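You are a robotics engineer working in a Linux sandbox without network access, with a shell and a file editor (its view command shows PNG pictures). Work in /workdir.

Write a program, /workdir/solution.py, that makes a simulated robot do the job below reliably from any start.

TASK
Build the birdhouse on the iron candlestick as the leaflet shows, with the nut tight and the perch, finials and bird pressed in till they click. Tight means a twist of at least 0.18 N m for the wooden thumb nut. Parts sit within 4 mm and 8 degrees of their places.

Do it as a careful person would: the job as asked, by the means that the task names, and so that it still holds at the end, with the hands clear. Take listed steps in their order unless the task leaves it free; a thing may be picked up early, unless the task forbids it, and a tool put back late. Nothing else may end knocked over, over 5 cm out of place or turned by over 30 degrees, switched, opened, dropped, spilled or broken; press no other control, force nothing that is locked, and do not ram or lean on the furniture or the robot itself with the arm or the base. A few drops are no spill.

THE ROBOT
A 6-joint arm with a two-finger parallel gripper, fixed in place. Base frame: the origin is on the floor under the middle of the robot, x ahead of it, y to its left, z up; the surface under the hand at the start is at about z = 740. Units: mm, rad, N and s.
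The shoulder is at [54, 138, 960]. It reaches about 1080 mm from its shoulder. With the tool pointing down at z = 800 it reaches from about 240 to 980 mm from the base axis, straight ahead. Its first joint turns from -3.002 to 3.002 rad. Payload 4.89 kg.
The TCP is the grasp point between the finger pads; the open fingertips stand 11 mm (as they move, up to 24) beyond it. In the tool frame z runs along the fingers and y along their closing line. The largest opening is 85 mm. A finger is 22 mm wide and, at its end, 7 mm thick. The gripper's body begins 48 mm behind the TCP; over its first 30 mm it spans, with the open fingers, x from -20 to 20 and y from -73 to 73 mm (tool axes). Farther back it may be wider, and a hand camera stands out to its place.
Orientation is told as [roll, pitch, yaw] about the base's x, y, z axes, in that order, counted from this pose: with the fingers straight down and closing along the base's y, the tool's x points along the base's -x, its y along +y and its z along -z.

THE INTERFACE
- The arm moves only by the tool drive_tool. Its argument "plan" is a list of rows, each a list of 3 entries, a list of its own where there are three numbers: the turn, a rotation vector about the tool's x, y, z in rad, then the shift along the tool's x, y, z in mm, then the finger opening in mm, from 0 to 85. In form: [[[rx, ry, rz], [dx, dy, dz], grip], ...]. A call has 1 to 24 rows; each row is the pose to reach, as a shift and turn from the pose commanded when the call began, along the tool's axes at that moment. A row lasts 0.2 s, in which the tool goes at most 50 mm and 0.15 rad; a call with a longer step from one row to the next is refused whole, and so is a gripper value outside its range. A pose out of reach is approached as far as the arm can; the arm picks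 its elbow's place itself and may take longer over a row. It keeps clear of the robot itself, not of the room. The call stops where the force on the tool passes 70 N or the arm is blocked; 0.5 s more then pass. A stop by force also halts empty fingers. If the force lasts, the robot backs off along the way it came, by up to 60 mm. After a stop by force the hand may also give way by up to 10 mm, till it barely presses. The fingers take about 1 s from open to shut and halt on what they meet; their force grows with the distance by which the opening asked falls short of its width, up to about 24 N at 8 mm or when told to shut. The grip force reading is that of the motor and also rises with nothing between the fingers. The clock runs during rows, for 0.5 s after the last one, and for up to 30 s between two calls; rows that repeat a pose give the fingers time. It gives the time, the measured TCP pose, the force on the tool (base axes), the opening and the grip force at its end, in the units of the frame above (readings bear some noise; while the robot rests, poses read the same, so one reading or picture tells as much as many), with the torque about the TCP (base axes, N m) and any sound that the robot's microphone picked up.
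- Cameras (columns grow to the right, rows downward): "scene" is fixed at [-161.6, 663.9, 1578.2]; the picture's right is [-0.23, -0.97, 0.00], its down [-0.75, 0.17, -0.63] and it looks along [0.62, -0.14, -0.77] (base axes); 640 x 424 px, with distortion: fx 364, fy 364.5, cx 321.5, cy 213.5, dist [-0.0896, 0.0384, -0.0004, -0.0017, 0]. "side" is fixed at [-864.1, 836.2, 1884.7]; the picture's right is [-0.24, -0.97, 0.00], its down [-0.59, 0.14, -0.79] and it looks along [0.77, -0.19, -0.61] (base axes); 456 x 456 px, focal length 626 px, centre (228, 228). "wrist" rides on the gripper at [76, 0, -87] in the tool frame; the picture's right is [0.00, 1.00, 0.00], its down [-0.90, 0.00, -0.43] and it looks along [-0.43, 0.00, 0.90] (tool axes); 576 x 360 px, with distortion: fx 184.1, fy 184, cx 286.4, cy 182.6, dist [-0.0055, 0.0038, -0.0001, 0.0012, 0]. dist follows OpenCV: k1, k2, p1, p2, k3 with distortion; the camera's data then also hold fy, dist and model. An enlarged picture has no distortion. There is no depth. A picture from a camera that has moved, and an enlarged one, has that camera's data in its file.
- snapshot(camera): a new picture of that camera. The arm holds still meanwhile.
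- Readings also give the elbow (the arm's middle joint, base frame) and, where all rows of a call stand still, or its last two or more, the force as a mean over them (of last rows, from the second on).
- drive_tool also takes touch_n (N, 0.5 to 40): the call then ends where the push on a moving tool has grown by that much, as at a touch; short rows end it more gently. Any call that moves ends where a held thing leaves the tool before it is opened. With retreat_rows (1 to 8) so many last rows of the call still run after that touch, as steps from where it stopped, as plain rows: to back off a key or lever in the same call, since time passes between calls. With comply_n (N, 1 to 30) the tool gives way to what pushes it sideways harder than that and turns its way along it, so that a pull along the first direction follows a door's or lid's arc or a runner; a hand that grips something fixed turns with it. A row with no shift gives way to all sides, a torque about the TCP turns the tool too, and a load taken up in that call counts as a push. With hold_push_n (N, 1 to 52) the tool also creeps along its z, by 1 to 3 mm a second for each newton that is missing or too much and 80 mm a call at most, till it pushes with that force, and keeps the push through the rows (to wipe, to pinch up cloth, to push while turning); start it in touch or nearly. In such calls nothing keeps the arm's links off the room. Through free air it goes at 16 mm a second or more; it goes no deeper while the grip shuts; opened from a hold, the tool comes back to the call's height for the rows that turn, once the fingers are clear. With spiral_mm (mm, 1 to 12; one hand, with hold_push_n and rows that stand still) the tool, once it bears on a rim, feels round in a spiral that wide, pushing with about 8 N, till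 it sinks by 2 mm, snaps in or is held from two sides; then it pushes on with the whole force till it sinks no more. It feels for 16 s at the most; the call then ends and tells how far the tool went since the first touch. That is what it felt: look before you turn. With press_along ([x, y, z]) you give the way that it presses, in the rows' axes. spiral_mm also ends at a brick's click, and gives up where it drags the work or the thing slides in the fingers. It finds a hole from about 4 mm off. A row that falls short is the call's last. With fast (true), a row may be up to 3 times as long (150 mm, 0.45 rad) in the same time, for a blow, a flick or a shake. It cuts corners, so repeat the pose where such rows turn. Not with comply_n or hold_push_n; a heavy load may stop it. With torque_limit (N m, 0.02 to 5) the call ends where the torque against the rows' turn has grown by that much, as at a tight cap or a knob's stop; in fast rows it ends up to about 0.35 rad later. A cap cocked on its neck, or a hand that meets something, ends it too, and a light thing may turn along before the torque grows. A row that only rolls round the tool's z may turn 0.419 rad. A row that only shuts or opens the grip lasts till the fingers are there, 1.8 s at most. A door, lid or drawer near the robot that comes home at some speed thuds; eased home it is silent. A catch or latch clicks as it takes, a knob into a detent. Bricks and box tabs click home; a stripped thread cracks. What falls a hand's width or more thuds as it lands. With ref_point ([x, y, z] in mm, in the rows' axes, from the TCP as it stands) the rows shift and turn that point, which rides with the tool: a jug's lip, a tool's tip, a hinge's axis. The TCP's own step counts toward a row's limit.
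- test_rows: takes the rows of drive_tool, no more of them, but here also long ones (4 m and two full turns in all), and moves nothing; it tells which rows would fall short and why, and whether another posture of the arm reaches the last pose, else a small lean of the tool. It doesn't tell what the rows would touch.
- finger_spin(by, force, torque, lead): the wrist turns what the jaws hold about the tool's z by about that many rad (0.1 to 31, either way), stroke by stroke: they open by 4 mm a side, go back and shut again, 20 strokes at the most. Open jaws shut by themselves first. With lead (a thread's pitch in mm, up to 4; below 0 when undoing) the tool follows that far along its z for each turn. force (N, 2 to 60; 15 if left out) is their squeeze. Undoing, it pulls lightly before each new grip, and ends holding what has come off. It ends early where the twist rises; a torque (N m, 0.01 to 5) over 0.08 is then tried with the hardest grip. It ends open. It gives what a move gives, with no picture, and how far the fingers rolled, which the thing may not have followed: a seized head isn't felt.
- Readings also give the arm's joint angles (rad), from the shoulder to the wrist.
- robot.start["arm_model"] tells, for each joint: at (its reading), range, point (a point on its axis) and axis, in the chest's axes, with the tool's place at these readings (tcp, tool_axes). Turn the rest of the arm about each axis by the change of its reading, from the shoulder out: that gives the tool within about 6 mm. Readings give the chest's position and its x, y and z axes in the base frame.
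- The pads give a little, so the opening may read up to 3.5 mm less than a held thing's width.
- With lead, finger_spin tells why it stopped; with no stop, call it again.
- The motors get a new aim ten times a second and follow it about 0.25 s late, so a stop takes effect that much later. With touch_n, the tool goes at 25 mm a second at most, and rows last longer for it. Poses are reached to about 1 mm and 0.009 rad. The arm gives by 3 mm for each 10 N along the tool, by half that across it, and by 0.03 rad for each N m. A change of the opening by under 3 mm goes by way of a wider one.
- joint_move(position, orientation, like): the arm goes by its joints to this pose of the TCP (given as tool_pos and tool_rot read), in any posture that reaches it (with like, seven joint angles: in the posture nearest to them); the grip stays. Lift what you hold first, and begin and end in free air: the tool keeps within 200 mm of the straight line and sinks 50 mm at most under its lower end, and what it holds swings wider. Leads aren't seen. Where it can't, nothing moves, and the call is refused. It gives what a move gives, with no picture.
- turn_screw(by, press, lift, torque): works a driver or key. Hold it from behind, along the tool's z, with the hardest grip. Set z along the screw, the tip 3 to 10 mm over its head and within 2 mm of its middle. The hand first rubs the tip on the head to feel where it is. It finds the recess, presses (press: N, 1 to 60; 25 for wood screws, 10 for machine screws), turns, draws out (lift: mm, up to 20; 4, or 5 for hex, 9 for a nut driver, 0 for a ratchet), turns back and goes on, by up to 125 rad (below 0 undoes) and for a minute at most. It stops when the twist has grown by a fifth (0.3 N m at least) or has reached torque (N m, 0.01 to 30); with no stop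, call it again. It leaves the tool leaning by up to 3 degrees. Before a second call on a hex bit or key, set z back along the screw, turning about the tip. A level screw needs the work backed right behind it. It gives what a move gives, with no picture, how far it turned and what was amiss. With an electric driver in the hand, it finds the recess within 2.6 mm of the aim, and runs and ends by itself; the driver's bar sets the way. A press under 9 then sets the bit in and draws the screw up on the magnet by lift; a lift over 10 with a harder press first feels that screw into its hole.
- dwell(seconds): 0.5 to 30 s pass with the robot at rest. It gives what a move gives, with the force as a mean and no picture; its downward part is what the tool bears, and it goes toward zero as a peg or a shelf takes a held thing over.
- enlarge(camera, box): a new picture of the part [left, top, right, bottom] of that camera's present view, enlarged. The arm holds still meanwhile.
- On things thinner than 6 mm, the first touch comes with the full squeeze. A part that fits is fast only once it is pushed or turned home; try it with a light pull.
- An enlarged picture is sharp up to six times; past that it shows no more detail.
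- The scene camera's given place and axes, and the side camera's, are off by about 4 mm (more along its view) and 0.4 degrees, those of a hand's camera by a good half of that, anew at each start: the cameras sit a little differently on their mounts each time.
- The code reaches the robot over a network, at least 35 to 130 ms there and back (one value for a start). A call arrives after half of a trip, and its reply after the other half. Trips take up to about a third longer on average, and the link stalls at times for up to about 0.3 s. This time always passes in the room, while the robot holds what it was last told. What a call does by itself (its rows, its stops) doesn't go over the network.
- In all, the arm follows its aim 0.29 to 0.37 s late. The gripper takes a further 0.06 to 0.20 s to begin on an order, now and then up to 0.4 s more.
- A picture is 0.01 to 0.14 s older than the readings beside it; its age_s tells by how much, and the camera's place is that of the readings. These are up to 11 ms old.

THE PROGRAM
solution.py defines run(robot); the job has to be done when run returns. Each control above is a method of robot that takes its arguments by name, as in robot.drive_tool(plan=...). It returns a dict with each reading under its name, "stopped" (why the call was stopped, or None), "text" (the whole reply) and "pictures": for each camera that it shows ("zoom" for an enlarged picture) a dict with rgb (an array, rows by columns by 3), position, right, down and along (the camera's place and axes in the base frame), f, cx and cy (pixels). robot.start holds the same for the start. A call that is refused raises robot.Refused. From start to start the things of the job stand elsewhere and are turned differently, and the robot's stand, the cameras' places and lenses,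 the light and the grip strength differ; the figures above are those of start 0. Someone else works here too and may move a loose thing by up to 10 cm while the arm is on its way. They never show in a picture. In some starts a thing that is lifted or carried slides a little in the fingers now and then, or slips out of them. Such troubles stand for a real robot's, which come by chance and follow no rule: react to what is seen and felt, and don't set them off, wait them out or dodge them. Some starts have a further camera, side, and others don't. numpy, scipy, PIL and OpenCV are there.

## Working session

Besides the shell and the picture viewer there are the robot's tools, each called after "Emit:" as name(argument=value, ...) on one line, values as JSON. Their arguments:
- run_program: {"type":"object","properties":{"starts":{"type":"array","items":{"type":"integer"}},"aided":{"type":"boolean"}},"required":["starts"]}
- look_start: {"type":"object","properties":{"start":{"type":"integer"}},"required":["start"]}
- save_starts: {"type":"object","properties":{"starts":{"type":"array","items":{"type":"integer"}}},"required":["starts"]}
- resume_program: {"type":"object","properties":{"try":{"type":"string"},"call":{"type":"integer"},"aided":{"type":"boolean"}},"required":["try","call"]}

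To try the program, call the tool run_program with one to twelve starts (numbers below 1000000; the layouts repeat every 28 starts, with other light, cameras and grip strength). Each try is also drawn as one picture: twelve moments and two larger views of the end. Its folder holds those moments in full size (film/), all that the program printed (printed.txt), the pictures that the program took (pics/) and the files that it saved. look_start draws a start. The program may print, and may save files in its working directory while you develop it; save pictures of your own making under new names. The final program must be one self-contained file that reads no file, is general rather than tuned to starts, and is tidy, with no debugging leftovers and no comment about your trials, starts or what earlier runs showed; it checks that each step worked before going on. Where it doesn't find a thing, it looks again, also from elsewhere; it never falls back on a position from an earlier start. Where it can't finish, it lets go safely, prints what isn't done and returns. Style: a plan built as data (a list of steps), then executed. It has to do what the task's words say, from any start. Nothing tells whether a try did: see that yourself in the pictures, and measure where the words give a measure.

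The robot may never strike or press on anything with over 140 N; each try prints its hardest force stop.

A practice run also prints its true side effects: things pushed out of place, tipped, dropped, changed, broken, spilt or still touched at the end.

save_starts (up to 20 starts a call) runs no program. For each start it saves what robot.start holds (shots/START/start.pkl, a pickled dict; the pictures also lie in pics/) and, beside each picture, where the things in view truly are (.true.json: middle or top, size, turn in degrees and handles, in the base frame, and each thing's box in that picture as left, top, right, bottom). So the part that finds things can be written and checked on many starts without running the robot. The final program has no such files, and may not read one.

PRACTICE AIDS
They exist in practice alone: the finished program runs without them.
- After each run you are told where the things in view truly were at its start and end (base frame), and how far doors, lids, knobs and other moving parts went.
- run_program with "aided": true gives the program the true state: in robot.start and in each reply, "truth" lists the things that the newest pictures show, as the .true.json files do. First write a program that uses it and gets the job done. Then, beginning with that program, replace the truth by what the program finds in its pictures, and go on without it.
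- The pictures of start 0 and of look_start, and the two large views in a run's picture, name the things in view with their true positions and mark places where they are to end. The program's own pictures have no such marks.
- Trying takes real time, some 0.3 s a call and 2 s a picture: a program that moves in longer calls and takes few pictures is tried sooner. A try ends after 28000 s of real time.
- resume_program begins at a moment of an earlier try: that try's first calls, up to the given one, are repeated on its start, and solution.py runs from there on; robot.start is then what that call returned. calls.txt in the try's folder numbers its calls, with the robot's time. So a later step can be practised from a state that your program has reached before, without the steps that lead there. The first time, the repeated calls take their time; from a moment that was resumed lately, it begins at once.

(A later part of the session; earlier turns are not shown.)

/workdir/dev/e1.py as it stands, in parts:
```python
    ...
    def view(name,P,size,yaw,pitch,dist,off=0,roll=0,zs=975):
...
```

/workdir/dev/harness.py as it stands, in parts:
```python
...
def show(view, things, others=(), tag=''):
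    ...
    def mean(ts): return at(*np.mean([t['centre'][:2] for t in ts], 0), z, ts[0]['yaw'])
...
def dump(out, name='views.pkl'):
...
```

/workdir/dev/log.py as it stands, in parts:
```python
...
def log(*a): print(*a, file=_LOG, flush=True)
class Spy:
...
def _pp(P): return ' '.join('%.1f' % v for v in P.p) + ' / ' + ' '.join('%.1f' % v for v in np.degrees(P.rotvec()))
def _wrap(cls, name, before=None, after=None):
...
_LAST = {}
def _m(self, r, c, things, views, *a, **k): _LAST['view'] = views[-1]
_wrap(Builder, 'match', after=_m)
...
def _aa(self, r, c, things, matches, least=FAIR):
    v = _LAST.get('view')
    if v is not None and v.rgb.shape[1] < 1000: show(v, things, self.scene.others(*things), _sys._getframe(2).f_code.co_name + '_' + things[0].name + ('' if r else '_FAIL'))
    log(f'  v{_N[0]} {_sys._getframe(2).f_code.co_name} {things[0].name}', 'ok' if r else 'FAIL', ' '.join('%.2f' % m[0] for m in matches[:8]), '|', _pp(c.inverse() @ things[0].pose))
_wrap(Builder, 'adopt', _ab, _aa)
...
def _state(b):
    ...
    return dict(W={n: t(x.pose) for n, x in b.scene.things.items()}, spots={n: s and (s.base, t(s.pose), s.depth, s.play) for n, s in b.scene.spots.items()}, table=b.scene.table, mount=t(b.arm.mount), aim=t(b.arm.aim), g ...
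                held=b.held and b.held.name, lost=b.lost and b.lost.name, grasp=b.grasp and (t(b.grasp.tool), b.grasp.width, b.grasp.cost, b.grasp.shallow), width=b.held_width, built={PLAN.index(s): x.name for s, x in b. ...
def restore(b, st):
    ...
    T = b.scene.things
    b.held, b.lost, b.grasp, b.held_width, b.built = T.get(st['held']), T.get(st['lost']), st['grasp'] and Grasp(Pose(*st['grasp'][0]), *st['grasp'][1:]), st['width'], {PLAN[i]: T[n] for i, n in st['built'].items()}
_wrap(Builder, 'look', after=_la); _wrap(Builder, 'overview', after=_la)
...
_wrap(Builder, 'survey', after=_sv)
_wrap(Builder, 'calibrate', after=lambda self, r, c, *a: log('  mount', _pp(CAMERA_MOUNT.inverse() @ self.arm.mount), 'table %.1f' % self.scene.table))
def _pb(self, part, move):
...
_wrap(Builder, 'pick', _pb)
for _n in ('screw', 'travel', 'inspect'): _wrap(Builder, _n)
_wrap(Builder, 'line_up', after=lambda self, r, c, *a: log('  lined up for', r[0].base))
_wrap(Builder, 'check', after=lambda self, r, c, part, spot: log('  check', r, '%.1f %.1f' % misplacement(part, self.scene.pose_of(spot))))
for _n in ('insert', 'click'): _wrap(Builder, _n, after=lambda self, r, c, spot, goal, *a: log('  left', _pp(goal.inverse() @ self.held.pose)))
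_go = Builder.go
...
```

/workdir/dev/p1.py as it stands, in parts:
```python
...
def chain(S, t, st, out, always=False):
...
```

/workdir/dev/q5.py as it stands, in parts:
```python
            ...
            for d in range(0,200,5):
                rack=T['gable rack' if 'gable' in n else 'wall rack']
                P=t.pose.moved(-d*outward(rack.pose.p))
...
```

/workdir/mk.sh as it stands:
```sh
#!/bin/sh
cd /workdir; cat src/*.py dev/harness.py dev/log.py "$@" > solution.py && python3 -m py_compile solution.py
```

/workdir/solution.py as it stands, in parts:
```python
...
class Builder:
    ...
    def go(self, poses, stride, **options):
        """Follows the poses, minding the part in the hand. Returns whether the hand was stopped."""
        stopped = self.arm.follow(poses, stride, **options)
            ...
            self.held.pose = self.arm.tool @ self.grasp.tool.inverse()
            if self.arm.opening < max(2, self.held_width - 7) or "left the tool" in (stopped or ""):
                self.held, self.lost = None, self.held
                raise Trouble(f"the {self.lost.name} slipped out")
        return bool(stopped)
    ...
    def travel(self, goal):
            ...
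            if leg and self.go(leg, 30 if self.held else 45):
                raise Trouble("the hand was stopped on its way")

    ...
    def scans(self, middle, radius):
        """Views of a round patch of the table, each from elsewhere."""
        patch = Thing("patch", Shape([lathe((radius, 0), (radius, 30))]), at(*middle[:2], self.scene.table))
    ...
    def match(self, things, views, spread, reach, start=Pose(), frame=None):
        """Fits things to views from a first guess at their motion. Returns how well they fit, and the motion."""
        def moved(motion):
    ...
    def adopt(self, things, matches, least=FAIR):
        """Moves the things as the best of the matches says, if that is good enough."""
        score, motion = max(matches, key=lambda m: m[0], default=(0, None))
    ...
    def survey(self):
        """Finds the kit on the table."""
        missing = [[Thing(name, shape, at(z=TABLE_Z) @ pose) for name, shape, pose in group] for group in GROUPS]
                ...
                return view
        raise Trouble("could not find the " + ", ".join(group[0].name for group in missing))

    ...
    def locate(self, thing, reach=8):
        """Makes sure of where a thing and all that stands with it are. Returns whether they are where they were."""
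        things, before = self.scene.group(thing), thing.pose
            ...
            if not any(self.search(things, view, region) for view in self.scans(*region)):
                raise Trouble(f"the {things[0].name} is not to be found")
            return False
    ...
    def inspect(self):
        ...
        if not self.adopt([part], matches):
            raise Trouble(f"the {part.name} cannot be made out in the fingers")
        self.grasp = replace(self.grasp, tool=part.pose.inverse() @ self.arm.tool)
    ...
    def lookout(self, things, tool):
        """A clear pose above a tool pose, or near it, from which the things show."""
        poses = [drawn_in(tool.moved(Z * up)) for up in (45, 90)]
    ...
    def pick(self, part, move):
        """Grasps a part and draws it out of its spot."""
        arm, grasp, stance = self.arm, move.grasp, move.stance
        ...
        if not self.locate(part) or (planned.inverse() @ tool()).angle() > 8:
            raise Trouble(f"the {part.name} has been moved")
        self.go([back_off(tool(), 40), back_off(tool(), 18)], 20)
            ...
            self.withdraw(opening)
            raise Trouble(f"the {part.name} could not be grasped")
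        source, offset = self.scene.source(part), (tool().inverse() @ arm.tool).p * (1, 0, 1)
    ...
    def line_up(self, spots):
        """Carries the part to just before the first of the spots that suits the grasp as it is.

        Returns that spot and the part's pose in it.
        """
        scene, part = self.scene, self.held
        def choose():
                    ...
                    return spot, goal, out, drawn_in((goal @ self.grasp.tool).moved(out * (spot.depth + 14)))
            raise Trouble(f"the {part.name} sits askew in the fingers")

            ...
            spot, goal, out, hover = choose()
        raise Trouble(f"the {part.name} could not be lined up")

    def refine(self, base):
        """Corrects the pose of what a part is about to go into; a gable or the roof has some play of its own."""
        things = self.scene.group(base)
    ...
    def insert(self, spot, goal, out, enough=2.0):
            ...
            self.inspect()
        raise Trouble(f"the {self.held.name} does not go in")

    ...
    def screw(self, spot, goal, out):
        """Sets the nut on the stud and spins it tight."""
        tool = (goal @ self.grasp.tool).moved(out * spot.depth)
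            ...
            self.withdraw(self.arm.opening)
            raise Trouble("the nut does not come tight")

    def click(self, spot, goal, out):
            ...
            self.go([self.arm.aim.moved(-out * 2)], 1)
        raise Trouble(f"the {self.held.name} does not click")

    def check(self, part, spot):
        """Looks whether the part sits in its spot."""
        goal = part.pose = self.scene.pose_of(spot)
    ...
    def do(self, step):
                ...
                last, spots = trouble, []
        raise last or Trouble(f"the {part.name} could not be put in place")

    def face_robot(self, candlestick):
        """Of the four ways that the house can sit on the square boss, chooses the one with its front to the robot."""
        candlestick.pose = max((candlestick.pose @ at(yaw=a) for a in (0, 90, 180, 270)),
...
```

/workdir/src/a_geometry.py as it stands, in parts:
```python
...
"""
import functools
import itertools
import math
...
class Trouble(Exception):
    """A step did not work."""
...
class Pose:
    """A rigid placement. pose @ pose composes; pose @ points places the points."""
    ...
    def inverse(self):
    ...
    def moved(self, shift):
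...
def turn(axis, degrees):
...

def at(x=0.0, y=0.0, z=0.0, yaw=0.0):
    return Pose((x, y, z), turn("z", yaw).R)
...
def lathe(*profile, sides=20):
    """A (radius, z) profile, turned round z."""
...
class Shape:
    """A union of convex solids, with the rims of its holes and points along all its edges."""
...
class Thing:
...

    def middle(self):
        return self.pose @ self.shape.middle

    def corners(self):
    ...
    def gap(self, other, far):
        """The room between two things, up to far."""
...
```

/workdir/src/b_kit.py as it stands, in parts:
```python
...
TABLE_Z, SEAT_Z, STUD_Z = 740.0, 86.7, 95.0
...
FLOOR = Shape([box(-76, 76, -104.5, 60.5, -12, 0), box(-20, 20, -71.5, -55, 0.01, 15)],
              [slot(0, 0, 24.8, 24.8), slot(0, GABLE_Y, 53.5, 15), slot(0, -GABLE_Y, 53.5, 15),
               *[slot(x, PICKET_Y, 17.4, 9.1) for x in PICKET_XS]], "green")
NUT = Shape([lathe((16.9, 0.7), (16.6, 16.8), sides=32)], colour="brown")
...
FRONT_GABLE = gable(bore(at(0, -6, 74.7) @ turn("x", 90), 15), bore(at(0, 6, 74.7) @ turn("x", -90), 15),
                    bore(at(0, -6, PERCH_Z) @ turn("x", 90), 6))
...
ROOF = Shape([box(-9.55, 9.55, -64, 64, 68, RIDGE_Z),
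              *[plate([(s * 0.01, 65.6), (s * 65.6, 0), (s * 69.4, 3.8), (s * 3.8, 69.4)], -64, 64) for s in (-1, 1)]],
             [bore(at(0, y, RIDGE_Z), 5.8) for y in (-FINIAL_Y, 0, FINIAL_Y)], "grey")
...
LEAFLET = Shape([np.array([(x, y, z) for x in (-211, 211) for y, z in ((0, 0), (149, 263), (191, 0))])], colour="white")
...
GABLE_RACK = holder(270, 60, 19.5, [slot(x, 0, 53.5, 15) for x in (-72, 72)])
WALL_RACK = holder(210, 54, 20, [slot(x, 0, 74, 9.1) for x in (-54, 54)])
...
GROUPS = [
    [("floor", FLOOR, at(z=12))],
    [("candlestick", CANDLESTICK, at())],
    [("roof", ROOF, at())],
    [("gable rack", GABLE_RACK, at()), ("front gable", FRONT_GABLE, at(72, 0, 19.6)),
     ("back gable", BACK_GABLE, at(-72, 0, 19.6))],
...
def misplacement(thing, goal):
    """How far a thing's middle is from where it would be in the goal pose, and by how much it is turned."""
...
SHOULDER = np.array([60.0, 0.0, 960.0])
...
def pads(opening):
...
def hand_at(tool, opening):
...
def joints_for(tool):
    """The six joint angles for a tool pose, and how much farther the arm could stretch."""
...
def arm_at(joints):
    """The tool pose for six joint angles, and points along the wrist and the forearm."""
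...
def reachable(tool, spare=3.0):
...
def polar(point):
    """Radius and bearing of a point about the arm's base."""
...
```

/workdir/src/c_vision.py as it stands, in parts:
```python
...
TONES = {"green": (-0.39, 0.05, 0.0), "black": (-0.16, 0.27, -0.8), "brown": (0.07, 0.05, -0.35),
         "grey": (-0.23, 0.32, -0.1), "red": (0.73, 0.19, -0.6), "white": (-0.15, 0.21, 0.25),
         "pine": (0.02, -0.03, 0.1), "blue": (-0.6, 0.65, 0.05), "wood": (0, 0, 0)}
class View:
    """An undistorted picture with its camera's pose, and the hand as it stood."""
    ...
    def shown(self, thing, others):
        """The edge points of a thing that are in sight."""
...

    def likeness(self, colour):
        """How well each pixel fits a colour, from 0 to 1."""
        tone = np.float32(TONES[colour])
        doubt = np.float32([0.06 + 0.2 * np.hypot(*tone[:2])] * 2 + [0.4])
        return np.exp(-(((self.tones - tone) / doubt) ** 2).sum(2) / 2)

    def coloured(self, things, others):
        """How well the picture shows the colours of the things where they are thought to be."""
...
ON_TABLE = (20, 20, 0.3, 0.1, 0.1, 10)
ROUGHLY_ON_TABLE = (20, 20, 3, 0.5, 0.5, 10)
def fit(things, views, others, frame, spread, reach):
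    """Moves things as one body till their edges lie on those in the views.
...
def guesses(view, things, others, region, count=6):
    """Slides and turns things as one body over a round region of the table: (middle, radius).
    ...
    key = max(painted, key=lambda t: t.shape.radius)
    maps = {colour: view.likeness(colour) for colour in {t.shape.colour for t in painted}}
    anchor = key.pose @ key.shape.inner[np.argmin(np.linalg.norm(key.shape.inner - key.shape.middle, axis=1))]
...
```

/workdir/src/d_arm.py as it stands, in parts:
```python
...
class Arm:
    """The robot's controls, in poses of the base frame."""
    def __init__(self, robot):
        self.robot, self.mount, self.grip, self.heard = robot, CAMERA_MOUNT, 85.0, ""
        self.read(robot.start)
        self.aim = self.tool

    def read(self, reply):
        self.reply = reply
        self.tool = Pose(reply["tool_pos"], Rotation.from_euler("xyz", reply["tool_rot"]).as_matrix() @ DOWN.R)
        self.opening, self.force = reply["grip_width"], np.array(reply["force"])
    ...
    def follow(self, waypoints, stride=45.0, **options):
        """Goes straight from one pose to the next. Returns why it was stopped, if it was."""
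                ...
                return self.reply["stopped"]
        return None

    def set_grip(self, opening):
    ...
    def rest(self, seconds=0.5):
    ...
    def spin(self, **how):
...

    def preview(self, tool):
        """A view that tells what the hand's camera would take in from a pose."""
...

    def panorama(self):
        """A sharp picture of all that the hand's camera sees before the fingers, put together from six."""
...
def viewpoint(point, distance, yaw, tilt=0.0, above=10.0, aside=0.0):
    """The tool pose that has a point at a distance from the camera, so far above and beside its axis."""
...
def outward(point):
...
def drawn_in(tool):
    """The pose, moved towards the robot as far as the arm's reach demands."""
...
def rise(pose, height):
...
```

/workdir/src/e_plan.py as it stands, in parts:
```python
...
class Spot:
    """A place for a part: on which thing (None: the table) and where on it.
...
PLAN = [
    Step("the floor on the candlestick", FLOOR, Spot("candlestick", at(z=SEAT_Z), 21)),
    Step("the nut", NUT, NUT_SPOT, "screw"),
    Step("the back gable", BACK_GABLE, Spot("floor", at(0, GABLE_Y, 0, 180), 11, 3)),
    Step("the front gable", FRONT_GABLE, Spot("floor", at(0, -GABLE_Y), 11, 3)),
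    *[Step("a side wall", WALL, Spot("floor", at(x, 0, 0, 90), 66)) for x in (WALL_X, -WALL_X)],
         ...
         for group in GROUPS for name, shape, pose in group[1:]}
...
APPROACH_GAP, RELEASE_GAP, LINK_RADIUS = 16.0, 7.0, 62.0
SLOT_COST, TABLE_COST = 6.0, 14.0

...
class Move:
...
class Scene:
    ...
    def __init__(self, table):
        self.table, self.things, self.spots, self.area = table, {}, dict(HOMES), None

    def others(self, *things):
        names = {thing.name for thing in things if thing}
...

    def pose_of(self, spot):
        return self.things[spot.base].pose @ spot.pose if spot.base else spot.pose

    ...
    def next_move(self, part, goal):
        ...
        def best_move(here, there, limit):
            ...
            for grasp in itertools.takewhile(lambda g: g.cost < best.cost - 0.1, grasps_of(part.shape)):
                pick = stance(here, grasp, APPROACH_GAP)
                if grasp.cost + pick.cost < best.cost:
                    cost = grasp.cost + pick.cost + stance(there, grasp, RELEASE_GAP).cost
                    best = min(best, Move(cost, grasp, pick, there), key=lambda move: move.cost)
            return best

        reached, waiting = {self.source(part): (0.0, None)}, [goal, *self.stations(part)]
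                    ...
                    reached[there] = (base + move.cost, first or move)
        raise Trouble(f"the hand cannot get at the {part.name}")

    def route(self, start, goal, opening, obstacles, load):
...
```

```bash
cd /workdir; cp -r src dev/src_019; python3 - <<'EOF'
p='src/c_vision.py'; s=open(p).read()
s=s.replace('''    def likeness(self, colour):
        """How well each pixel fits a colour, from 0 to 1."""
        tone = np.float32(TONES[colour])
        doubt = np.float32([0.06 + 0.2 * np.hypot(*tone[:2])] * 2 + [0.4])
        return np.exp(-(((self.tones - tone) / doubt) ** 2).sum(2) / 2)
''','''    def likeness(self, colour, known=()):
        """How well each pixel fits a colour, from 0 to 1; 0 where a known thing accounts for that colour."""
        tone = np.float32(TONES[colour])
        doubt = np.float32([0.06 + 0.2 * np.hypot(*tone[:2])] * 2 + [0.4])
        likeness = np.exp(-(((self.tones - tone) / doubt) ** 2).sum(2) / 2)
        for thing in (t for t in known if t.shape.colour == colour):
            for local in (self.camera.inverse() @ thing.pose @ solid for solid in thing.shape.solids):
                if local[:, 2].min() > 20:
                    cv2.fillConvexPoly(likeness, cv2.convexHull(np.int32(self.pixels(local).round())), 0)
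        return likeness
''')
s=s.replace("maps = {colour: view.likeness(colour) for colour in {t.shape.colour for t in painted}}","maps = {colour: view.likeness(colour, others) for colour in {t.shape.colour for t in painted}}")
open(p,'w').write(s)

p='src/d_arm.py'; s=open(p).read()
a=s.index('    def preview(self, tool):'); b=s.index('    def panorama(self):')
s=s[:a]+'''    def camera(self, name, tool):
        return tool @ self.mount if name == "wrist" else self.fixed

    def preview(self, tool, camera="wrist"):
        """A view that tells what a camera would take in with the tool at a pose."""
        wide = self.robot.start["pictures"][camera]
        return View(wide["rgb"], wide["f"], (wide["cx"], wide["cy"]), self.camera(camera, tool),
                    hand_at(tool, self.opening))

    def look(self, points, margin=12.0, camera="wrist"):
        """An enlarged picture that takes in the points."""
        wide = self.robot.start["pictures"][camera]
        size, (k1, k2) = np.array(wide["rgb"].shape[1::-1], float), wide.get("dist", (0, 0))[:2]
        local = self.camera(camera, self.tool).inverse() @ points
        depth = np.maximum(local[:, 2:], 30)
        rays = local[:, :2] / depth
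        square = np.minimum(1, (rays ** 2).sum(1, keepdims=True))
        pixels = rays * (1 + k1 * square + k2 * square ** 2) * wide["f"] + [wide["cx"], wide["cy"]]
        low, high = (pixels - margin * wide["f"] / depth).min(0), (pixels + margin * wide["f"] / depth).max(0)
        half = size / 2 * np.clip(((high - low) / size).max(), 1 / 6, 1)
        centre = np.clip((low + high) / 2, half, size - half)
        return self.enlarge(np.r_[centre - half, centre + half], camera)

    def enlarge(self, corners, camera="wrist"):
        picture = self.robot.enlarge(camera=camera, box=[float(c) for c in corners])["pictures"]["zoom"]
        return View(picture["rgb"], picture["f"], (picture["cx"] - 0.5, picture["cy"] - 0.5),
                    self.camera(camera, self.tool), hand_at(self.tool, self.opening))

    def fingers(self):
        return Thing("fingers", Shape(pads(self.opening)), self.tool)

'''+s[b:]
s=s.replace('''        self.read(robot.start)
        self.aim = self.tool
''','''        self.read(robot.start)
        self.aim = self.tool
        scene = robot.start["pictures"]["scene"]
        axes = Rotation.from_matrix(np.c_[scene["right"], scene["down"], scene["along"]])
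        self.fixed = Pose(scene["position"], axes.as_matrix())
''')
open(p,'w').write(s)
EOF
python3 - <<'EOF'
import pickle,json,glob
st=pickle.load(open('/workdir/shots/3/start.pkl','rb')); c=st['pictures']['scene']; print({k:v for k,v in c.items() if k!='rgb'})
f=sorted(glob.glob('/workdir/runs/021_start2/pics/*.json')); print(f); print(open(f[-1]).read()[:900])
EOF
```

```text
{'position': array([ 562.1,  -10.5, 1642.6]), 'right': array([0.9994, 0.036 , 0.    ]), 'down': array([ 0.0301, -0.838 , -0.5448]), 'along': array([-0.0196,  0.5445, -0.8385]), 'f': 445.6, 'cx': 321.5, 'cy': 213.5, 'fy': 446.2, 'dist': array([-0.0896,  0.0384, -0.0004, -0.0017,  0.    ]), 'model': 'radial', 'age_s': 0.067}
['/workdir/runs/021_start2/pics/297_zoom.json']
{"position": [576.6, -187.1, 1578.8], "right": [1.0, 0.0093, 0.0], "down": [0.0071, -0.7678, -0.6406], "along": [-0.0059, 0.6406, -0.7678], "f": 2128.3, "cx": 269.8, "cy": 430.4, "age_s": 0.032}
```

```bash
cd /workdir; python3 - <<'EOF'
p='src/e_plan.py'; s=open(p).read()
s=s.replace('''        self.table, self.things, self.spots, self.area = table, {}, dict(HOMES), None
''','''        self.table, self.things, self.spots, self.area = table, {}, dict(HOMES), None
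        self.misses = collections.Counter()
''')
s=s.replace('''    def pose_of(self, spot):
''','''    def space(self, things, motion, far):
        """The room, up to far, that things would have among the rest of the kit after a motion."""
        return min((thing.moved(motion).gap(other, far) for thing in things for other in self.others(*things)
                    if other.shape is not LEAFLET), default=far)

    def pose_of(self, spot):
''')
s=s.replace('''                pick = stance(here, grasp, APPROACH_GAP)
                if grasp.cost + pick.cost < best.cost:
                    cost = grasp.cost + pick.cost + stance(there, grasp, RELEASE_GAP).cost
                    best = min(best, Move(cost, grasp, pick, there), key=lambda move: move.cost)
''','''                pick = stance(here, grasp, APPROACH_GAP)
                cost = grasp.cost + pick.cost + MISS_COST * self.misses[part.name, grasp]
                if cost < best.cost:
                    cost += stance(there, grasp, RELEASE_GAP).cost
                    best = min(best, Move(cost, grasp, pick, there), key=lambda move: move.cost)
''')
s=s.replace('''        raise Trouble(f"the hand cannot get at the {part.name}")
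''','''        return None
''')
s=s.replace("SLOT_COST, TABLE_COST = 6.0, 14.0","MISS_COST, SLOT_COST, TABLE_COST = 2.0, 6.0, 14.0")
open(p,'w').write(s)
p='src/a_geometry.py'; s=open(p).read()
s=s.replace("import functools\n","import collections\nimport functools\n")
s=s.replace('''    def middle(self):
        return self.pose @ self.shape.middle
''','''    def moved(self, motion):
        return Thing(self.name, self.shape, motion @ self.pose)

    def middle(self):
        return self.pose @ self.shape.middle
''')
s=s.replace('''def at(x=0.0''','''def about(frame, motion):
    """A motion that is given in a frame, in the base frame."""
    return frame @ motion @ frame.inverse()


def at(x=0.0''')
open(p,'w').write(s)
EOF
cat > src/f_build.py <<'EOF'
# ---------------------------------------------------------------- building

SURE, FAIR, FAINT = 0.52, 0.38, 0.25
OVERVIEWS = ((0, 750), (0, 600), (18, 700), (-18, 700), (10, 880), (-10, 880))
SCANS = ((0, -10, 0), (50, -20, 0), (-50, -20, 0), (0, -10, 45), (0, -10, -45), (0, 15, 0))
NUDGES = ((0, 0), (0, 1.6), (0, -1.6), (1.6, 0), (-1.6, 0))
GABLE_LEANS = (4.5, 6.5, 2.5)
ATTEMPTS = 20


class Builder:
    def __init__(self, robot):
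        self.robot, self.arm, self.scene = robot, Arm(robot), Scene(TABLE_Z)
        self.held, self.grasp, self.snug, self.lost, self.built, self.drawn = None, None, 0.0, None, {}, set()
        eye, along = self.arm.fixed.p, self.arm.fixed.R[:, 2]
        self.bearing = polar(eye + along * (TABLE_Z - eye[2]) / along[2])[1]

    # -- going about

    def load(self):
        return self.held and (self.held.shape, self.grasp.tool.inverse())

    def go(self, poses, stride, **options):
        """Follows the poses, minding the part in the hand. Returns whether the hand was stopped."""
        stopped = self.arm.follow(poses, stride, **options)
        self.mind_part()
        return bool(stopped)

    def mind_part(self):
        if self.held:
            self.held.pose = self.arm.tool @ self.grasp.tool.inverse()
            if self.arm.opening < 1.5 or "left the tool" in (self.arm.reply["stopped"] or ""):
                self.held, self.lost = None, self.held
                raise Trouble(f"the {self.lost.name} slipped out")

    def obstacles(self):
        return self.scene.others(self.held, self.lost)

    def is_clear(self, tool, room):
        return reachable(tool) and self.scene.room(tool, self.arm.grip, self.obstacles(), room, self.load()) >= room

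    def travel(self, goal):
        opening = max(self.arm.opening, self.arm.grip)
        for leg in self.scene.route(self.arm.aim, goal, opening, self.obstacles(), self.load()):
            if leg and self.go(leg, 30 if self.held else 45):
                raise Trouble("the hand was stopped on its way")

    # -- finding things

    def look(self, things, margin=12.0):
        self.arm.rest()
        self.mind_part()
        return self.arm.look(np.concatenate([t.corners() for t in things]), margin)

    def table_point(self, radius, aside=0.0):
        return at(*SHOULDER[:2], self.scene.table, self.bearing + aside) @ (X * radius)

    def overview(self, aside, radius):
        self.travel(viewpoint(self.table_point(radius, aside), 660, self.bearing + aside, -20, 15))
        self.arm.rest()
        return self.arm.panorama()

    def scans(self, middle, radius):
        """Views of a round patch of the table, each from elsewhere."""
        patch = Thing("patch", Shape([lathe((radius, 0), (radius, 30))]), at(*middle[:2], self.scene.table))
        for yaw, tilt, aside in SCANS:
            pose = drawn_in(viewpoint(patch.pose.p, 200 + radius, polar(middle)[1] + yaw, tilt, 20, aside))
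            for pose in (p for p in (pose, *rise(pose, pose.p[2] + 150)) if self.is_clear(p, 30)):
                self.travel(pose)
                yield self.look([patch], 0)
                break

    def match(self, things, views, spread, reach, start=Pose(), frame=None):
        """Fits things to views from a first guess at their motion. Returns how well they fit, and the motion."""
        others, frame = self.scene.others(self.lost, *things), start @ (frame or things[0].pose)
        motion, quality = fit([t.moved(start) for t in things], views, others, frame, spread, reach)
        if things != [self.held]:
            fitted = [t.moved(motion @ start) for t in things]
            quality *= math.sqrt(np.mean([view.coloured(fitted, others) for view in views]))
        return quality, motion @ start

    def adopt(self, things, matches, least=FAIR):
        """Moves the things as the best of the matches says, if that is good enough."""
        score, motion = max(matches, key=lambda m: m[0], default=(0, None))
        if score >= least:
            for thing in things:
                thing.pose = motion @ thing.pose
        return score >= least

    def search(self, things, view, region, spread=ON_TABLE, least=FAIR):
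        """Looks for things about where they were, and all over a round region of the table."""
        trials = [Pose(), *[Pose(at(yaw=a) @ (6 * X)) for a in range(0, 360, 60)],
                  *guesses(view, things, self.scene.others(self.lost, *things), region)]
        matches = [self.match(things, [view], spread, 5, trial) for trial in trials]
        return self.adopt(things, [m for m in matches if m[0] >= least and self.scene.space(things, m[1], 1) > -4], least)

    def survey(self):
        """Finds the kit on the table."""
        missing = [[Thing(name, shape, at(z=TABLE_Z) @ pose) for name, shape, pose in group] for group in GROUPS]
        for aside, radius in OVERVIEWS:
            view = self.overview(aside, radius)
            for group in list(missing):
                region, least = (self.table_point(800), 520), FAIR
                if group[0].shape is LEAFLET and "wall rack" in self.scene.things:
                    region, least = (self.scene.things["wall rack"].pose.p + 150 * outward(region[0]), 250), FAINT
                if self.search(group, view, region, ROUGHLY_ON_TABLE, least):
                    self.scene.things.update({t.name: t for t in group})
                    missing.remove(group)
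            if not missing:
                self.scene.area = np.array([t.middle()[:2] for t in self.scene.others() if t.shape is not LEAFLET])
                return view
        raise Trouble("could not find the " + ", ".join(group[0].name for group in missing))

    def calibrate(self, overview):
        """Learns the table's height and how the cameras sit, from several views of the floor and one of the kit."""
        arm, scene, floor = self.arm, self.scene, self.scene.things["floor"]
        kit, views = [t for t in scene.others() if t.shape is not LEAFLET], []
        far = arm.look(np.concatenate([t.corners() for t in kit]), 10, "scene")
        for yaw, tilt, aside in (-70, 0, -20), (0, -28, 0), (0, 0, 25), (70, 0, 20):
            self.travel(viewpoint(floor.middle(), 270, polar(floor.pose.p)[1] + yaw, tilt, 10, aside))
            views.append(self.look([floor], 20))
        correction, floor.pose = calibrate(floor, views, arm.look(arm.fingers().corners(), 8), arm.fingers())
        arm.mount, overview.camera = arm.mount @ correction, overview.camera @ correction
        scene.table = (floor.pose @ (-12 * Z))[2]
        for group in GROUPS[1:]:
            things = [scene.things[name] for name, _, _ in group]
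            level = at(*things[0].pose.p[:2], scene.table, things[0].pose.yaw())
            for thing, (_, _, pose) in zip(things, group):
                thing.pose = level @ pose
            self.adopt(things, [self.match(things, [overview], ON_TABLE, 7)])
        motion, _ = fit(kit, [far], [], arm.fixed, (4, 4, 6, 0.5, 0.5, 0.5), 20)
        arm.fixed = motion.inverse() @ arm.fixed

    def locate(self, thing, reach=8):
        """Makes sure of where a thing and all that stands with it are. Returns whether they are where they were."""
        things, before = self.scene.group(thing), thing.pose
        frame = Pose(things[0].middle())
        view, region = self.look(things, 20), (frame.p, things[0].shape.radius + 120)
        if not (self.adopt(things, [self.match(things, [view], ON_TABLE, reach, frame=frame)], SURE)
                or self.search(things, view, region)):
            if not any(self.search(things, view, region) for view in self.scans(*region)):
                raise Trouble(f"the {things[0].name} is not to be found")
            return False
        return misplacement(thing, before)[0] < 12

    def shown_from(self, tool, things, camera="wrist"):
        """How much of the things' edges a camera would see past the hand and its load."""
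        view, load = self.arm.preview(tool, camera), self.held.moved(tool @ self.arm.tool.inverse())
        return sum(t.shape.weight[view.shown(t, [*self.obstacles(), load])].sum() for t in things)

    def lookout(self, things, tool):
        """A clear pose above a tool pose, or near it, from which the things show."""
        poses = [drawn_in(tool.moved(Z * up)) for up in (45, 90)]
        poses += [drawn_in(tool.moved(at(yaw=a) @ (aside, 0, up))) for aside, up in ((100, 45), (160, 90))
                  for a in range(0, 360, 45)]
        best = (0, tool)
        for pose in (p for p in poses if self.is_clear(p, 15)):
            best = max(best, (self.shown_from(pose, things) if things else math.inf, pose), key=lambda b: b[0])
            if best[0] > 200:
                break
        return best[1]

    # -- minding the part in the hand

    def show_pose(self, lift):
        """A clear pose, lifted by so much, in which the fixed camera sees the part from the side of a finger."""
        tool, eye, poses = self.arm.aim, self.arm.fixed.p, []
        point = tool.p + Z * lift - outward(tool.p) * max(0, polar(tool.p)[0] - 760)
        ray = (eye - point) / np.linalg.norm(eye - point)
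        facing = at(*point, math.degrees(math.atan2(ray[1], ray[0])))
        for yaw, lean in itertools.product(range(-180, 180, 20), (0, 20)):
            pose = about(facing, turn("y", -lean)) @ Pose(point, turn("z", yaw).R @ tool.R)
            poses.append((abs(yaw) / 900 + lean / 200 - abs(pose.R[:, 1] @ ray), pose))
        for _, pose in sorted(poses, key=lambda p: p[0]):
            links = arm_at(joints_for(pose)[0])[1] - point
            hidden = (np.linalg.norm(np.cross(links, ray), axis=1) < LINK_RADIUS + 50) & (links @ ray > 0)
            if not hidden.any() and self.is_clear(pose, 20):
                part = self.held.moved(pose @ self.arm.tool.inverse())
                if self.shown_from(pose, [part], "scene") > 0.3 * part.shape.radius:
                    return pose
        return None

    def examine(self):
        """Finds how the part sits in the fingers, from the hand's camera and the fixed one together."""
        arm, part = self.arm, self.held
        for pose in filter(None, map(self.show_pose, (50, 70, 90, 140))):
            self.travel(pose)
            near, fingers, frame = self.look([part], 15), arm.fingers(), arm.tool @ at(z=15)
            far = arm.look(np.r_[part.corners(), fingers.corners()], 15, "scene")
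            motion, _ = fit([fingers], [far], [part], arm.tool, (1.5, 1.5, 1.5, 0.1, 0.1, 0.1), 2.5)
            far.camera = motion.inverse() @ far.camera
            spread = (4, 1, 4, 6 if self.grasp.shallow else 1.5, 8, 3)
            matches = [self.match([part], [near, far], spread, 3, frame=frame)]
            if matches[0][0] < SURE + 0.2:
                slides = [turn("y", a) @ at(x, 0, z) for a in both(0, 12, 24) for x, z in ((0, 0), (0, 7), (7, 0), (-7, 0))]
                slides += [turn("x", a) for a in both(5, 10, 16) if self.grasp.shallow]
                matches += [self.match([part], [near, far], spread, 5, about(frame, slide), frame) for slide in slides]
            if self.adopt([part], matches, SURE):
                self.grasp = replace(self.grasp, tool=part.pose.inverse() @ arm.tool)
                self.snug = self.snugness(near)
                return
        raise Trouble(f"the {part.name} cannot be made out in the fingers")

    def snugness(self, view):
        """How well the view bears out that the part sits in the fingers as it did."""
        return self.match([self.held], [view], (0.3, 0.3, 0.3, 0.7, 0.7, 0.7), 1.2, frame=self.arm.tool @ at(z=15))[0]

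    def has_slid(self):
        """Looks whether the part still sits in the fingers as it did, and examines it if that is in doubt."""
        score, before = self.snugness(self.look([self.held], 15)), self.grasp.tool
        if score > 0.8 * self.snug:
            return False
        self.examine()
        if misplacement(self.held, self.arm.tool @ before.inverse())[0] < 1.5:
            self.snug = min(self.snug, score)
        return True

    # -- handling parts

    def draw_nearer(self, rack):
        """Slides a rack a little towards the robot, with the fingertips pressed on its top."""
        arm, scene, group = self.arm, self.scene, self.scene.group(rack)
        side = -np.sign(rack.pose.R[:, 1] @ outward(rack.pose.p))
        touches = low_pinches((0, 10 * side, rack.shape.high[2]), Z, X, 1, both(35, 45, 55))
        for length, touch in itertools.product((42, 30, 18), sorted(touches, key=lambda t: posture_cost(rack.pose @ t.tool))):
            way, tool = rack.pose.R[:, 1] * side * length, rack.pose @ touch.tool
            if (posture_cost(tool) < math.inf and scene.space(group, Pose(way), 5) >= 5
                    and scene.room(tool, 1, scene.others(rack), 3) >= 3
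                    and scene.room(tool.moved(way), 1, scene.others(*group), 5) >= 5):
                break
        else:
            return
        arm.grip = 0
        self.travel(back_off(tool.moved(Z * 8), 65))
        if not self.locate(rack):
            raise Trouble(f"the {rack.name} has been moved")
        tool = rack.pose @ touch.tool
        self.go([back_off(tool.moved(Z * 6), 40), tool.moved(Z * 6)], 12)
        self.go([tool.moved(-Z * 4)], 2, touch_n=4)
        self.go([arm.aim.moved(way)], 4, hold_push_n=10, press_along=(-tool.R[2]).tolist())
        for thing in group:
            thing.pose = thing.pose.moved(way)
        self.drawn.add(rack.name)
        self.go([arm.aim.moved(Z * 8), back_off(arm.aim.moved(Z * 8), 65)], 12)
        self.locate(rack)

    def pick(self, part, move):
        """Grasps a part and draws it out of its spot."""
        arm, grasp, stance = self.arm, move.grasp, move.stance
        opening = arm.grip = min(85, grasp.width + APPROACH_GAP)

        def tool():
            return part.pose @ stance.lean @ stance.same @ grasp.tool

        self.travel(back_off(tool(), 65))
        planned = tool()
        if not self.locate(part) or (planned.inverse() @ tool()).angle() > 8:
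            raise Trouble(f"the {part.name} has been moved")
        self.go([back_off(tool(), 40), back_off(tool(), 18)], 20)
        planned, blocked = tool(), self.go([tool()], 5, touch_n=6)
        if not blocked:
            level = at(*part.pose.p, part.pose.yaw())
            match = self.match([part], [self.look([part])], (1.5, 1.5, 0.3, 2, 1, 1.5), 3, frame=level)
            blocked = not self.adopt([part], [match]) or math.dist(tool().p, planned.p) > 5
        for _ in range(3):
            if not blocked and math.dist(tool().p, arm.tool.p) > 1:
                self.go([tool()], 5)
        if not blocked:
            arm.set_grip(0)
        if blocked or not -4.5 < arm.opening - grasp.width < 2.5:
            self.scene.misses[part.name, grasp] += 1
            self.withdraw(opening)
            self.lost = part
            raise Trouble(f"the {part.name} could not be grasped")
        source, offset = self.scene.source(part), (tool().inverse() @ arm.tool).p * (1, 0, 1)
        self.held, self.grasp = part, replace(grasp, tool=stance.same @ grasp.tool @ Pose(offset))
        self.scene.spots.pop(part.name, None)
        out = arm.aim.moved(self.scene.way_out(source, stance.lean) * (source.depth + 4))
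        self.go([out, drawn_in(out.moved(Z * 8))], 6)
        self.examine()

    def withdraw(self, opening, distance=60):
        self.held = None
        self.arm.set_grip(min(85, opening))
        self.go([back_off(self.arm.aim, d) for d in (20, distance)], 15)

    def line_up(self, spots):
        """Carries the part to just before the first of the spots that suits the grasp as it is.

        Returns that spot, the part's pose in it and the way out of it.
        """
        scene, part = self.scene, self.held

        def choose():
            for spot in itertools.chain(spots, scene.stations(part)):
                stance = scene.stance(part, spot, self.grasp, RELEASE_GAP, 0.3)
                if stance.lean:
                    goal = scene.pose_of(spot) @ stance.lean @ stance.same
                    out = scene.way_out(spot, stance.lean)
                    return spot, goal, out, drawn_in((goal @ self.grasp.tool).moved(out * (spot.depth + 14)))
            raise Trouble(f"the {part.name} sits askew in the fingers")

        for _ in range(6):
            spot, goal, out, hover = choose()
            base = scene.things.get(spot.base)
            if base:
                self.travel(self.lookout(scene.group(base), hover))
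                if not self.locate(base, 6) or math.dist(choose()[3].p, hover.p) > 30:
                    continue
                hover = choose()[3]
            self.travel(hover)
            if self.has_slid():
                continue
            if base and self.shown_from(hover, scene.group(base)) > 100:
                self.refine(base)
            if math.dist(choose()[3].p, hover.p) < 8:
                return choose()[:3]
        raise Trouble(f"the {part.name} could not be lined up")

    def refine(self, base):
        """Corrects the pose of what a part is about to go into; a gable or the roof has some play of its own."""
        things = self.scene.group(base)
        view = self.look(things)
        self.adopt(things, [self.match(things, [view], (2, 2, 0.3, 0.1, 0.1, 1), 3)], SURE)
        if base.shape in (FRONT_GABLE, ROOF):
            self.adopt([base], [self.match([base], [self.look([base])], (1, 1, 0.3, 1.5, 0.5, 1), 2)], SURE)

    def set(self, spot, goal, out, short=0.0):
        """Slides the part into its spot by touch, or to a little short of that; where it catches, tries aside."""
        def left():
            return (self.held.pose.p - goal.p) @ out

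        for nudge in NUDGES:
            self.go([(goal @ at(*nudge) @ self.grasp.tool).moved(out * (spot.depth + 3))], 8)
            before, touched = math.inf, False
            while short + 2 < left() < before - 0.5:
                before, way = left(), left() - short if short else left() + 5
                touched = self.go([self.arm.aim.moved(-out * way)], 2 if way < 35 else 4, touch_n=6)
            if left() <= short + 2 and (touched or short):
                return
            self.go([self.arm.aim.moved(out * (spot.depth + 4 - left()))], 6)
            if not touched:
                break
        self.go([drawn_in(self.arm.aim.moved(out * 10))], 10)
        raise Trouble(f"the {self.held.name} does not go in")

    def screw(self, spot, goal, out):
        """Sets the nut on the stud and spins it tight."""
        tool = (goal @ self.grasp.tool).moved(out * spot.depth)
        self.go([tool.moved(out * 4)], 8)
        self.go([tool.moved(-out * 4)], 2, touch_n=4)
        nut, self.held = self.held, None
        for _ in range(5):
            self.arm.spin(by=31, force=15, torque=0.25, lead=1.25)
            if self.arm.reply["stopped"]:
                break
        if "torque" not in (self.arm.reply["stopped"] or ""):
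            self.lost = nut
            self.withdraw(self.arm.opening)
            raise Trouble("the nut does not come tight")

    def click(self, spot, goal, out):
        """Sets a peg in its hole and presses till it clicks. A gable leans back as it is pressed: the peg goes along."""
        arm, base = self.arm, self.scene.things[spot.base]
        level = base.shape is FRONT_GABLE

        def leaning(degrees):
            return about(base.pose @ at(y=6), turn("x", math.degrees(math.asin(out[2])) - degrees)) if level else Pose()

        def presses_home(lean, start):
            for depth in np.arange(0, 7.5 if level else 12, 1.2):
                self.go([leaning(lean) @ start.moved(-out * depth)], 2)
                if "snap" in arm.heard or "click" in arm.heard:
                    return True
                if arm.force @ out > (5 if level else 20):
                    return False

        arm.heard = ""
        self.set(spot, goal, out, 2.5)
        start = arm.aim
        if any(presses_home(lean, start) for lean in GABLE_LEANS):
            if level:
                self.go([leaning(0) @ goal @ self.grasp.tool], 2)
            return
        self.go([start, start.moved(out * (spot.depth + 12))], 4)
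        raise Trouble(f"the {self.held.name} does not click")

    def check(self, part, spot):
        """Looks whether the part sits in its spot."""
        goal = part.pose = self.scene.pose_of(spot)
        spread = (0.7, 0.7, 3, 0.1, 0.1, 0.1) if part.shape is NUT else (2, 2, 1, 2, 2, 2)
        seen = self.adopt([part], [self.match([part], [self.look([part])], spread, 3)], SURE)
        shift, angle = misplacement(part, goal)
        return seen and shift < 3.5 and angle < 7

    def recover(self, spots):
        raise Trouble(f"the {self.lost.name} is lost")

    def do(self, step):
        scene = self.scene
        if step.shape is FLOOR:
            self.face_robot(scene.things[step.spot.base])
        part = min((t for t in scene.others(*self.built.values()) if t.shape is step.shape),
                   key=lambda t: polar(t.pose.p)[0])
        spots, fastened, last = [], step.finish == "set", None
        for _ in range(ATTEMPTS):
            try:
                if self.lost:
                    self.recover([step.spot, *scene.stations(part)])
                if fastened and scene.spots.get(part.name) is step.spot:
                    self.built[step] = part
                    return
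                if not self.held:
                    move, rack = scene.next_move(part, step.spot), scene.carrier(part)
                    if (not move or move.grasp.shallow) and rack.shape in (GABLE_RACK, WALL_RACK) and rack.name not in self.drawn:
                        self.draw_nearer(rack)
                        move = scene.next_move(part, step.spot)
                    if not move:
                        raise Trouble(f"the hand cannot get at the {part.name}")
                    spots, fastened = [move.spot, move.spot], step.finish == "set"
                    self.pick(part, move)
                else:
                    spots = spots[1:]
                    self.examine()
                spot, goal, out = self.line_up([*spots[:1], step.spot] if spots else [])
                getattr(self, step.finish if spot is step.spot else "set")(spot, goal, out)
                fastened = fastened or spot is step.spot
                self.withdraw(max(self.arm.grip, self.arm.opening + RELEASE_GAP))
                if self.check(part, spot):
                    scene.spots[part.name] = spot
                else:
                    self.lost = part
            except Trouble as trouble:
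                last = trouble
        raise last or Trouble(f"the {part.name} could not be put in place")

    def face_robot(self, candlestick):
        """Of the four ways that the house can sit on the square boss, chooses the one with its front to the robot."""
        candlestick.pose = max((candlestick.pose @ at(yaw=a) for a in (0, 90, 180, 270)),
                               key=lambda pose: pose.R[:, 1] @ outward(pose.p))


def run(robot):
    builder = Builder(robot)
    builder.calibrate(builder.survey())
    for step in PLAN:
        builder.do(step)
    builder.go(rise(builder.arm.aim, builder.arm.aim.p[2] + 80), 30)
EOF
python3 - <<'EOF'
p='/workdir/dev/log.py'; s=open(p).read()
s=s.replace("width=b.held_width,","snug=b.snug, drawn=b.drawn, fixed=t(b.arm.fixed),")
s=s.replace("b.held, b.lost, b.grasp, b.held_width, b.built =","b.snug, b.drawn = st.get('snug', 0.5), st.get('drawn', set())\n    if 'fixed' in st: b.arm.fixed = Pose(*st['fixed'])\n    b.held, b.lost, b.grasp, b.built =").replace(" st['width'],","")
s=s.replace("for _n in ('screw', 'travel', 'inspect'): _wrap(Builder, _n)","""for _n in ('screw', 'travel', 'examine', 'locate', 'recover'): _wrap(Builder, _n)
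_wrap(Builder, 'draw_nearer', before=lambda self, rack: (log('DRAW', rack.name), rack.pose)[1], after=lambda self, r, c, rack: log('  drawn', _pp(c.inverse() @ rack.pose)))
_wrap(Builder, 'snugness', after=lambda self, r, c, view: log('  snug %.2f of %.2f' % (r, self.snug)))
def _sl(self, r, c, points, margin=12.0, camera='wrist'):
    if camera == 'scene': _pk.dump((r.rgb, r.focal, r.centre, (r.camera.p, r.camera.R), (r.hand.pose.p, r.hand.pose.R), self.opening, _state(_B[0])), open(f's{_CALLS[0]:04d}.pkl', 'wb'))
_B = []
_wrap(Builder, '__init__', after=lambda self, *a: (_B.clear(), _B.append(self), _LAST.update(fixed=self.arm.fixed)))
_wrap(Arm, 'look', after=_sl)""")
s=s.replace("for _n in ('insert', 'click')","for _n in ('set', 'click')")
s=s.replace("'table %.1f' % self.scene.table))","'table %.1f' % self.scene.table, 'fixed', _pp(_LAST['fixed'].inverse() @ self.arm.fixed)))")
s=s.replace("_LAST['view'] = views[-1]","_LAST['views'] = views")
s=s.replace("""    v = _LAST.get('view')
    if v is not None and v.rgb.shape[1] < 1000: show(v, things, self.scene.others(*things), _sys._getframe(2).f_code.co_name + '_' + things[0].name + ('' if r else '_FAIL'))
""","""    for v in _LAST.get('views', []):
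        if v.rgb.shape[1] < 1000: show(v, things, self.scene.others(*things), _sys._getframe(2).f_code.co_name + '_' + things[0].name + ('' if r else '_FAIL'))
""")
s=s.replace("' '.join('%.2f' % m[0] for m in matches[:8])","' '.join('%.2f' % m[0] for m in matches[:1] + sorted(matches[1:], key=lambda m: -m[0])[:4])")
open(p,'w').write(s)
EOF
cat > dev/x2.py <<'EOF'
def run(robot):
    try: experiment(Spy(robot))
    except Trouble as e: print('GAVE UP', e)
    except Exception: print(_tb.format_exc()[-900:])
    print('calls', _CALLS[0], 'real %.0f' % (_time.time() - _T0))
def experiment(robot):
    b = Builder(robot); b.calibrate(b.survey()); sc = b.scene; arm = b.arm
    _pk.dump(_state(b), open(f'step00_{_CALLS[0]}.pkl', 'wb'))
    b.face_robot(sc.things['candlestick'])
    rng = np.random.default_rng(int(sc.things['roof'].pose.p[0]))
    for name in ('picket 1', 'perch', 'wall 1', 'finial 1', 'picket 4', 'bird', 'back gable', 'nut'):
        part = sc.things[name]
        home = HOMES.get(name) or Spot(None, part.pose)
        try:
            move = sc.next_move(part, home)
            if name == 'back gable' and (not move or move.grasp.shallow):
                b.draw_nearer(sc.things['gable rack']); move = sc.next_move(part, home)
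            b.pick(part, move)
            if name in ('picket 1', 'wall 1', 'perch', 'bird'):
                spot, goal, out = b.line_up([home]); b.set(spot, goal, out, 2.5 if name in ('perch', 'bird') else 0)
                b.go([arm.aim.moved(Z * 16)], 8)
            b.go(rise(arm.aim, arm.aim.p[2] + rng.uniform(15, 110)), 30)
            arm.set_grip(arm.opening + 20); b.lost, b.held = part, None
        except Trouble as e:
            if b.held: arm.set_grip(arm.opening + 20); b.lost, b.held = part, None
        if b.lost:
            arm.set_grip(85); log('DROP', name, 'z %.0f' % (part.corners()[:, 2].min() - sc.table)); calls = []
            for view in itertools.islice(b.scans(part.middle(), 150), 3): calls.append(_CALLS[0])
            log('SCANS', name, *calls)
            b.lost = None; del sc.things[name]; sc.spots.pop(name, None)
    b.travel(viewpoint(b.table_point(750), 660, b.bearing, -20, 15))
EOF
./mk.sh dev/x2.py && echo ok
```

```text
ok
```

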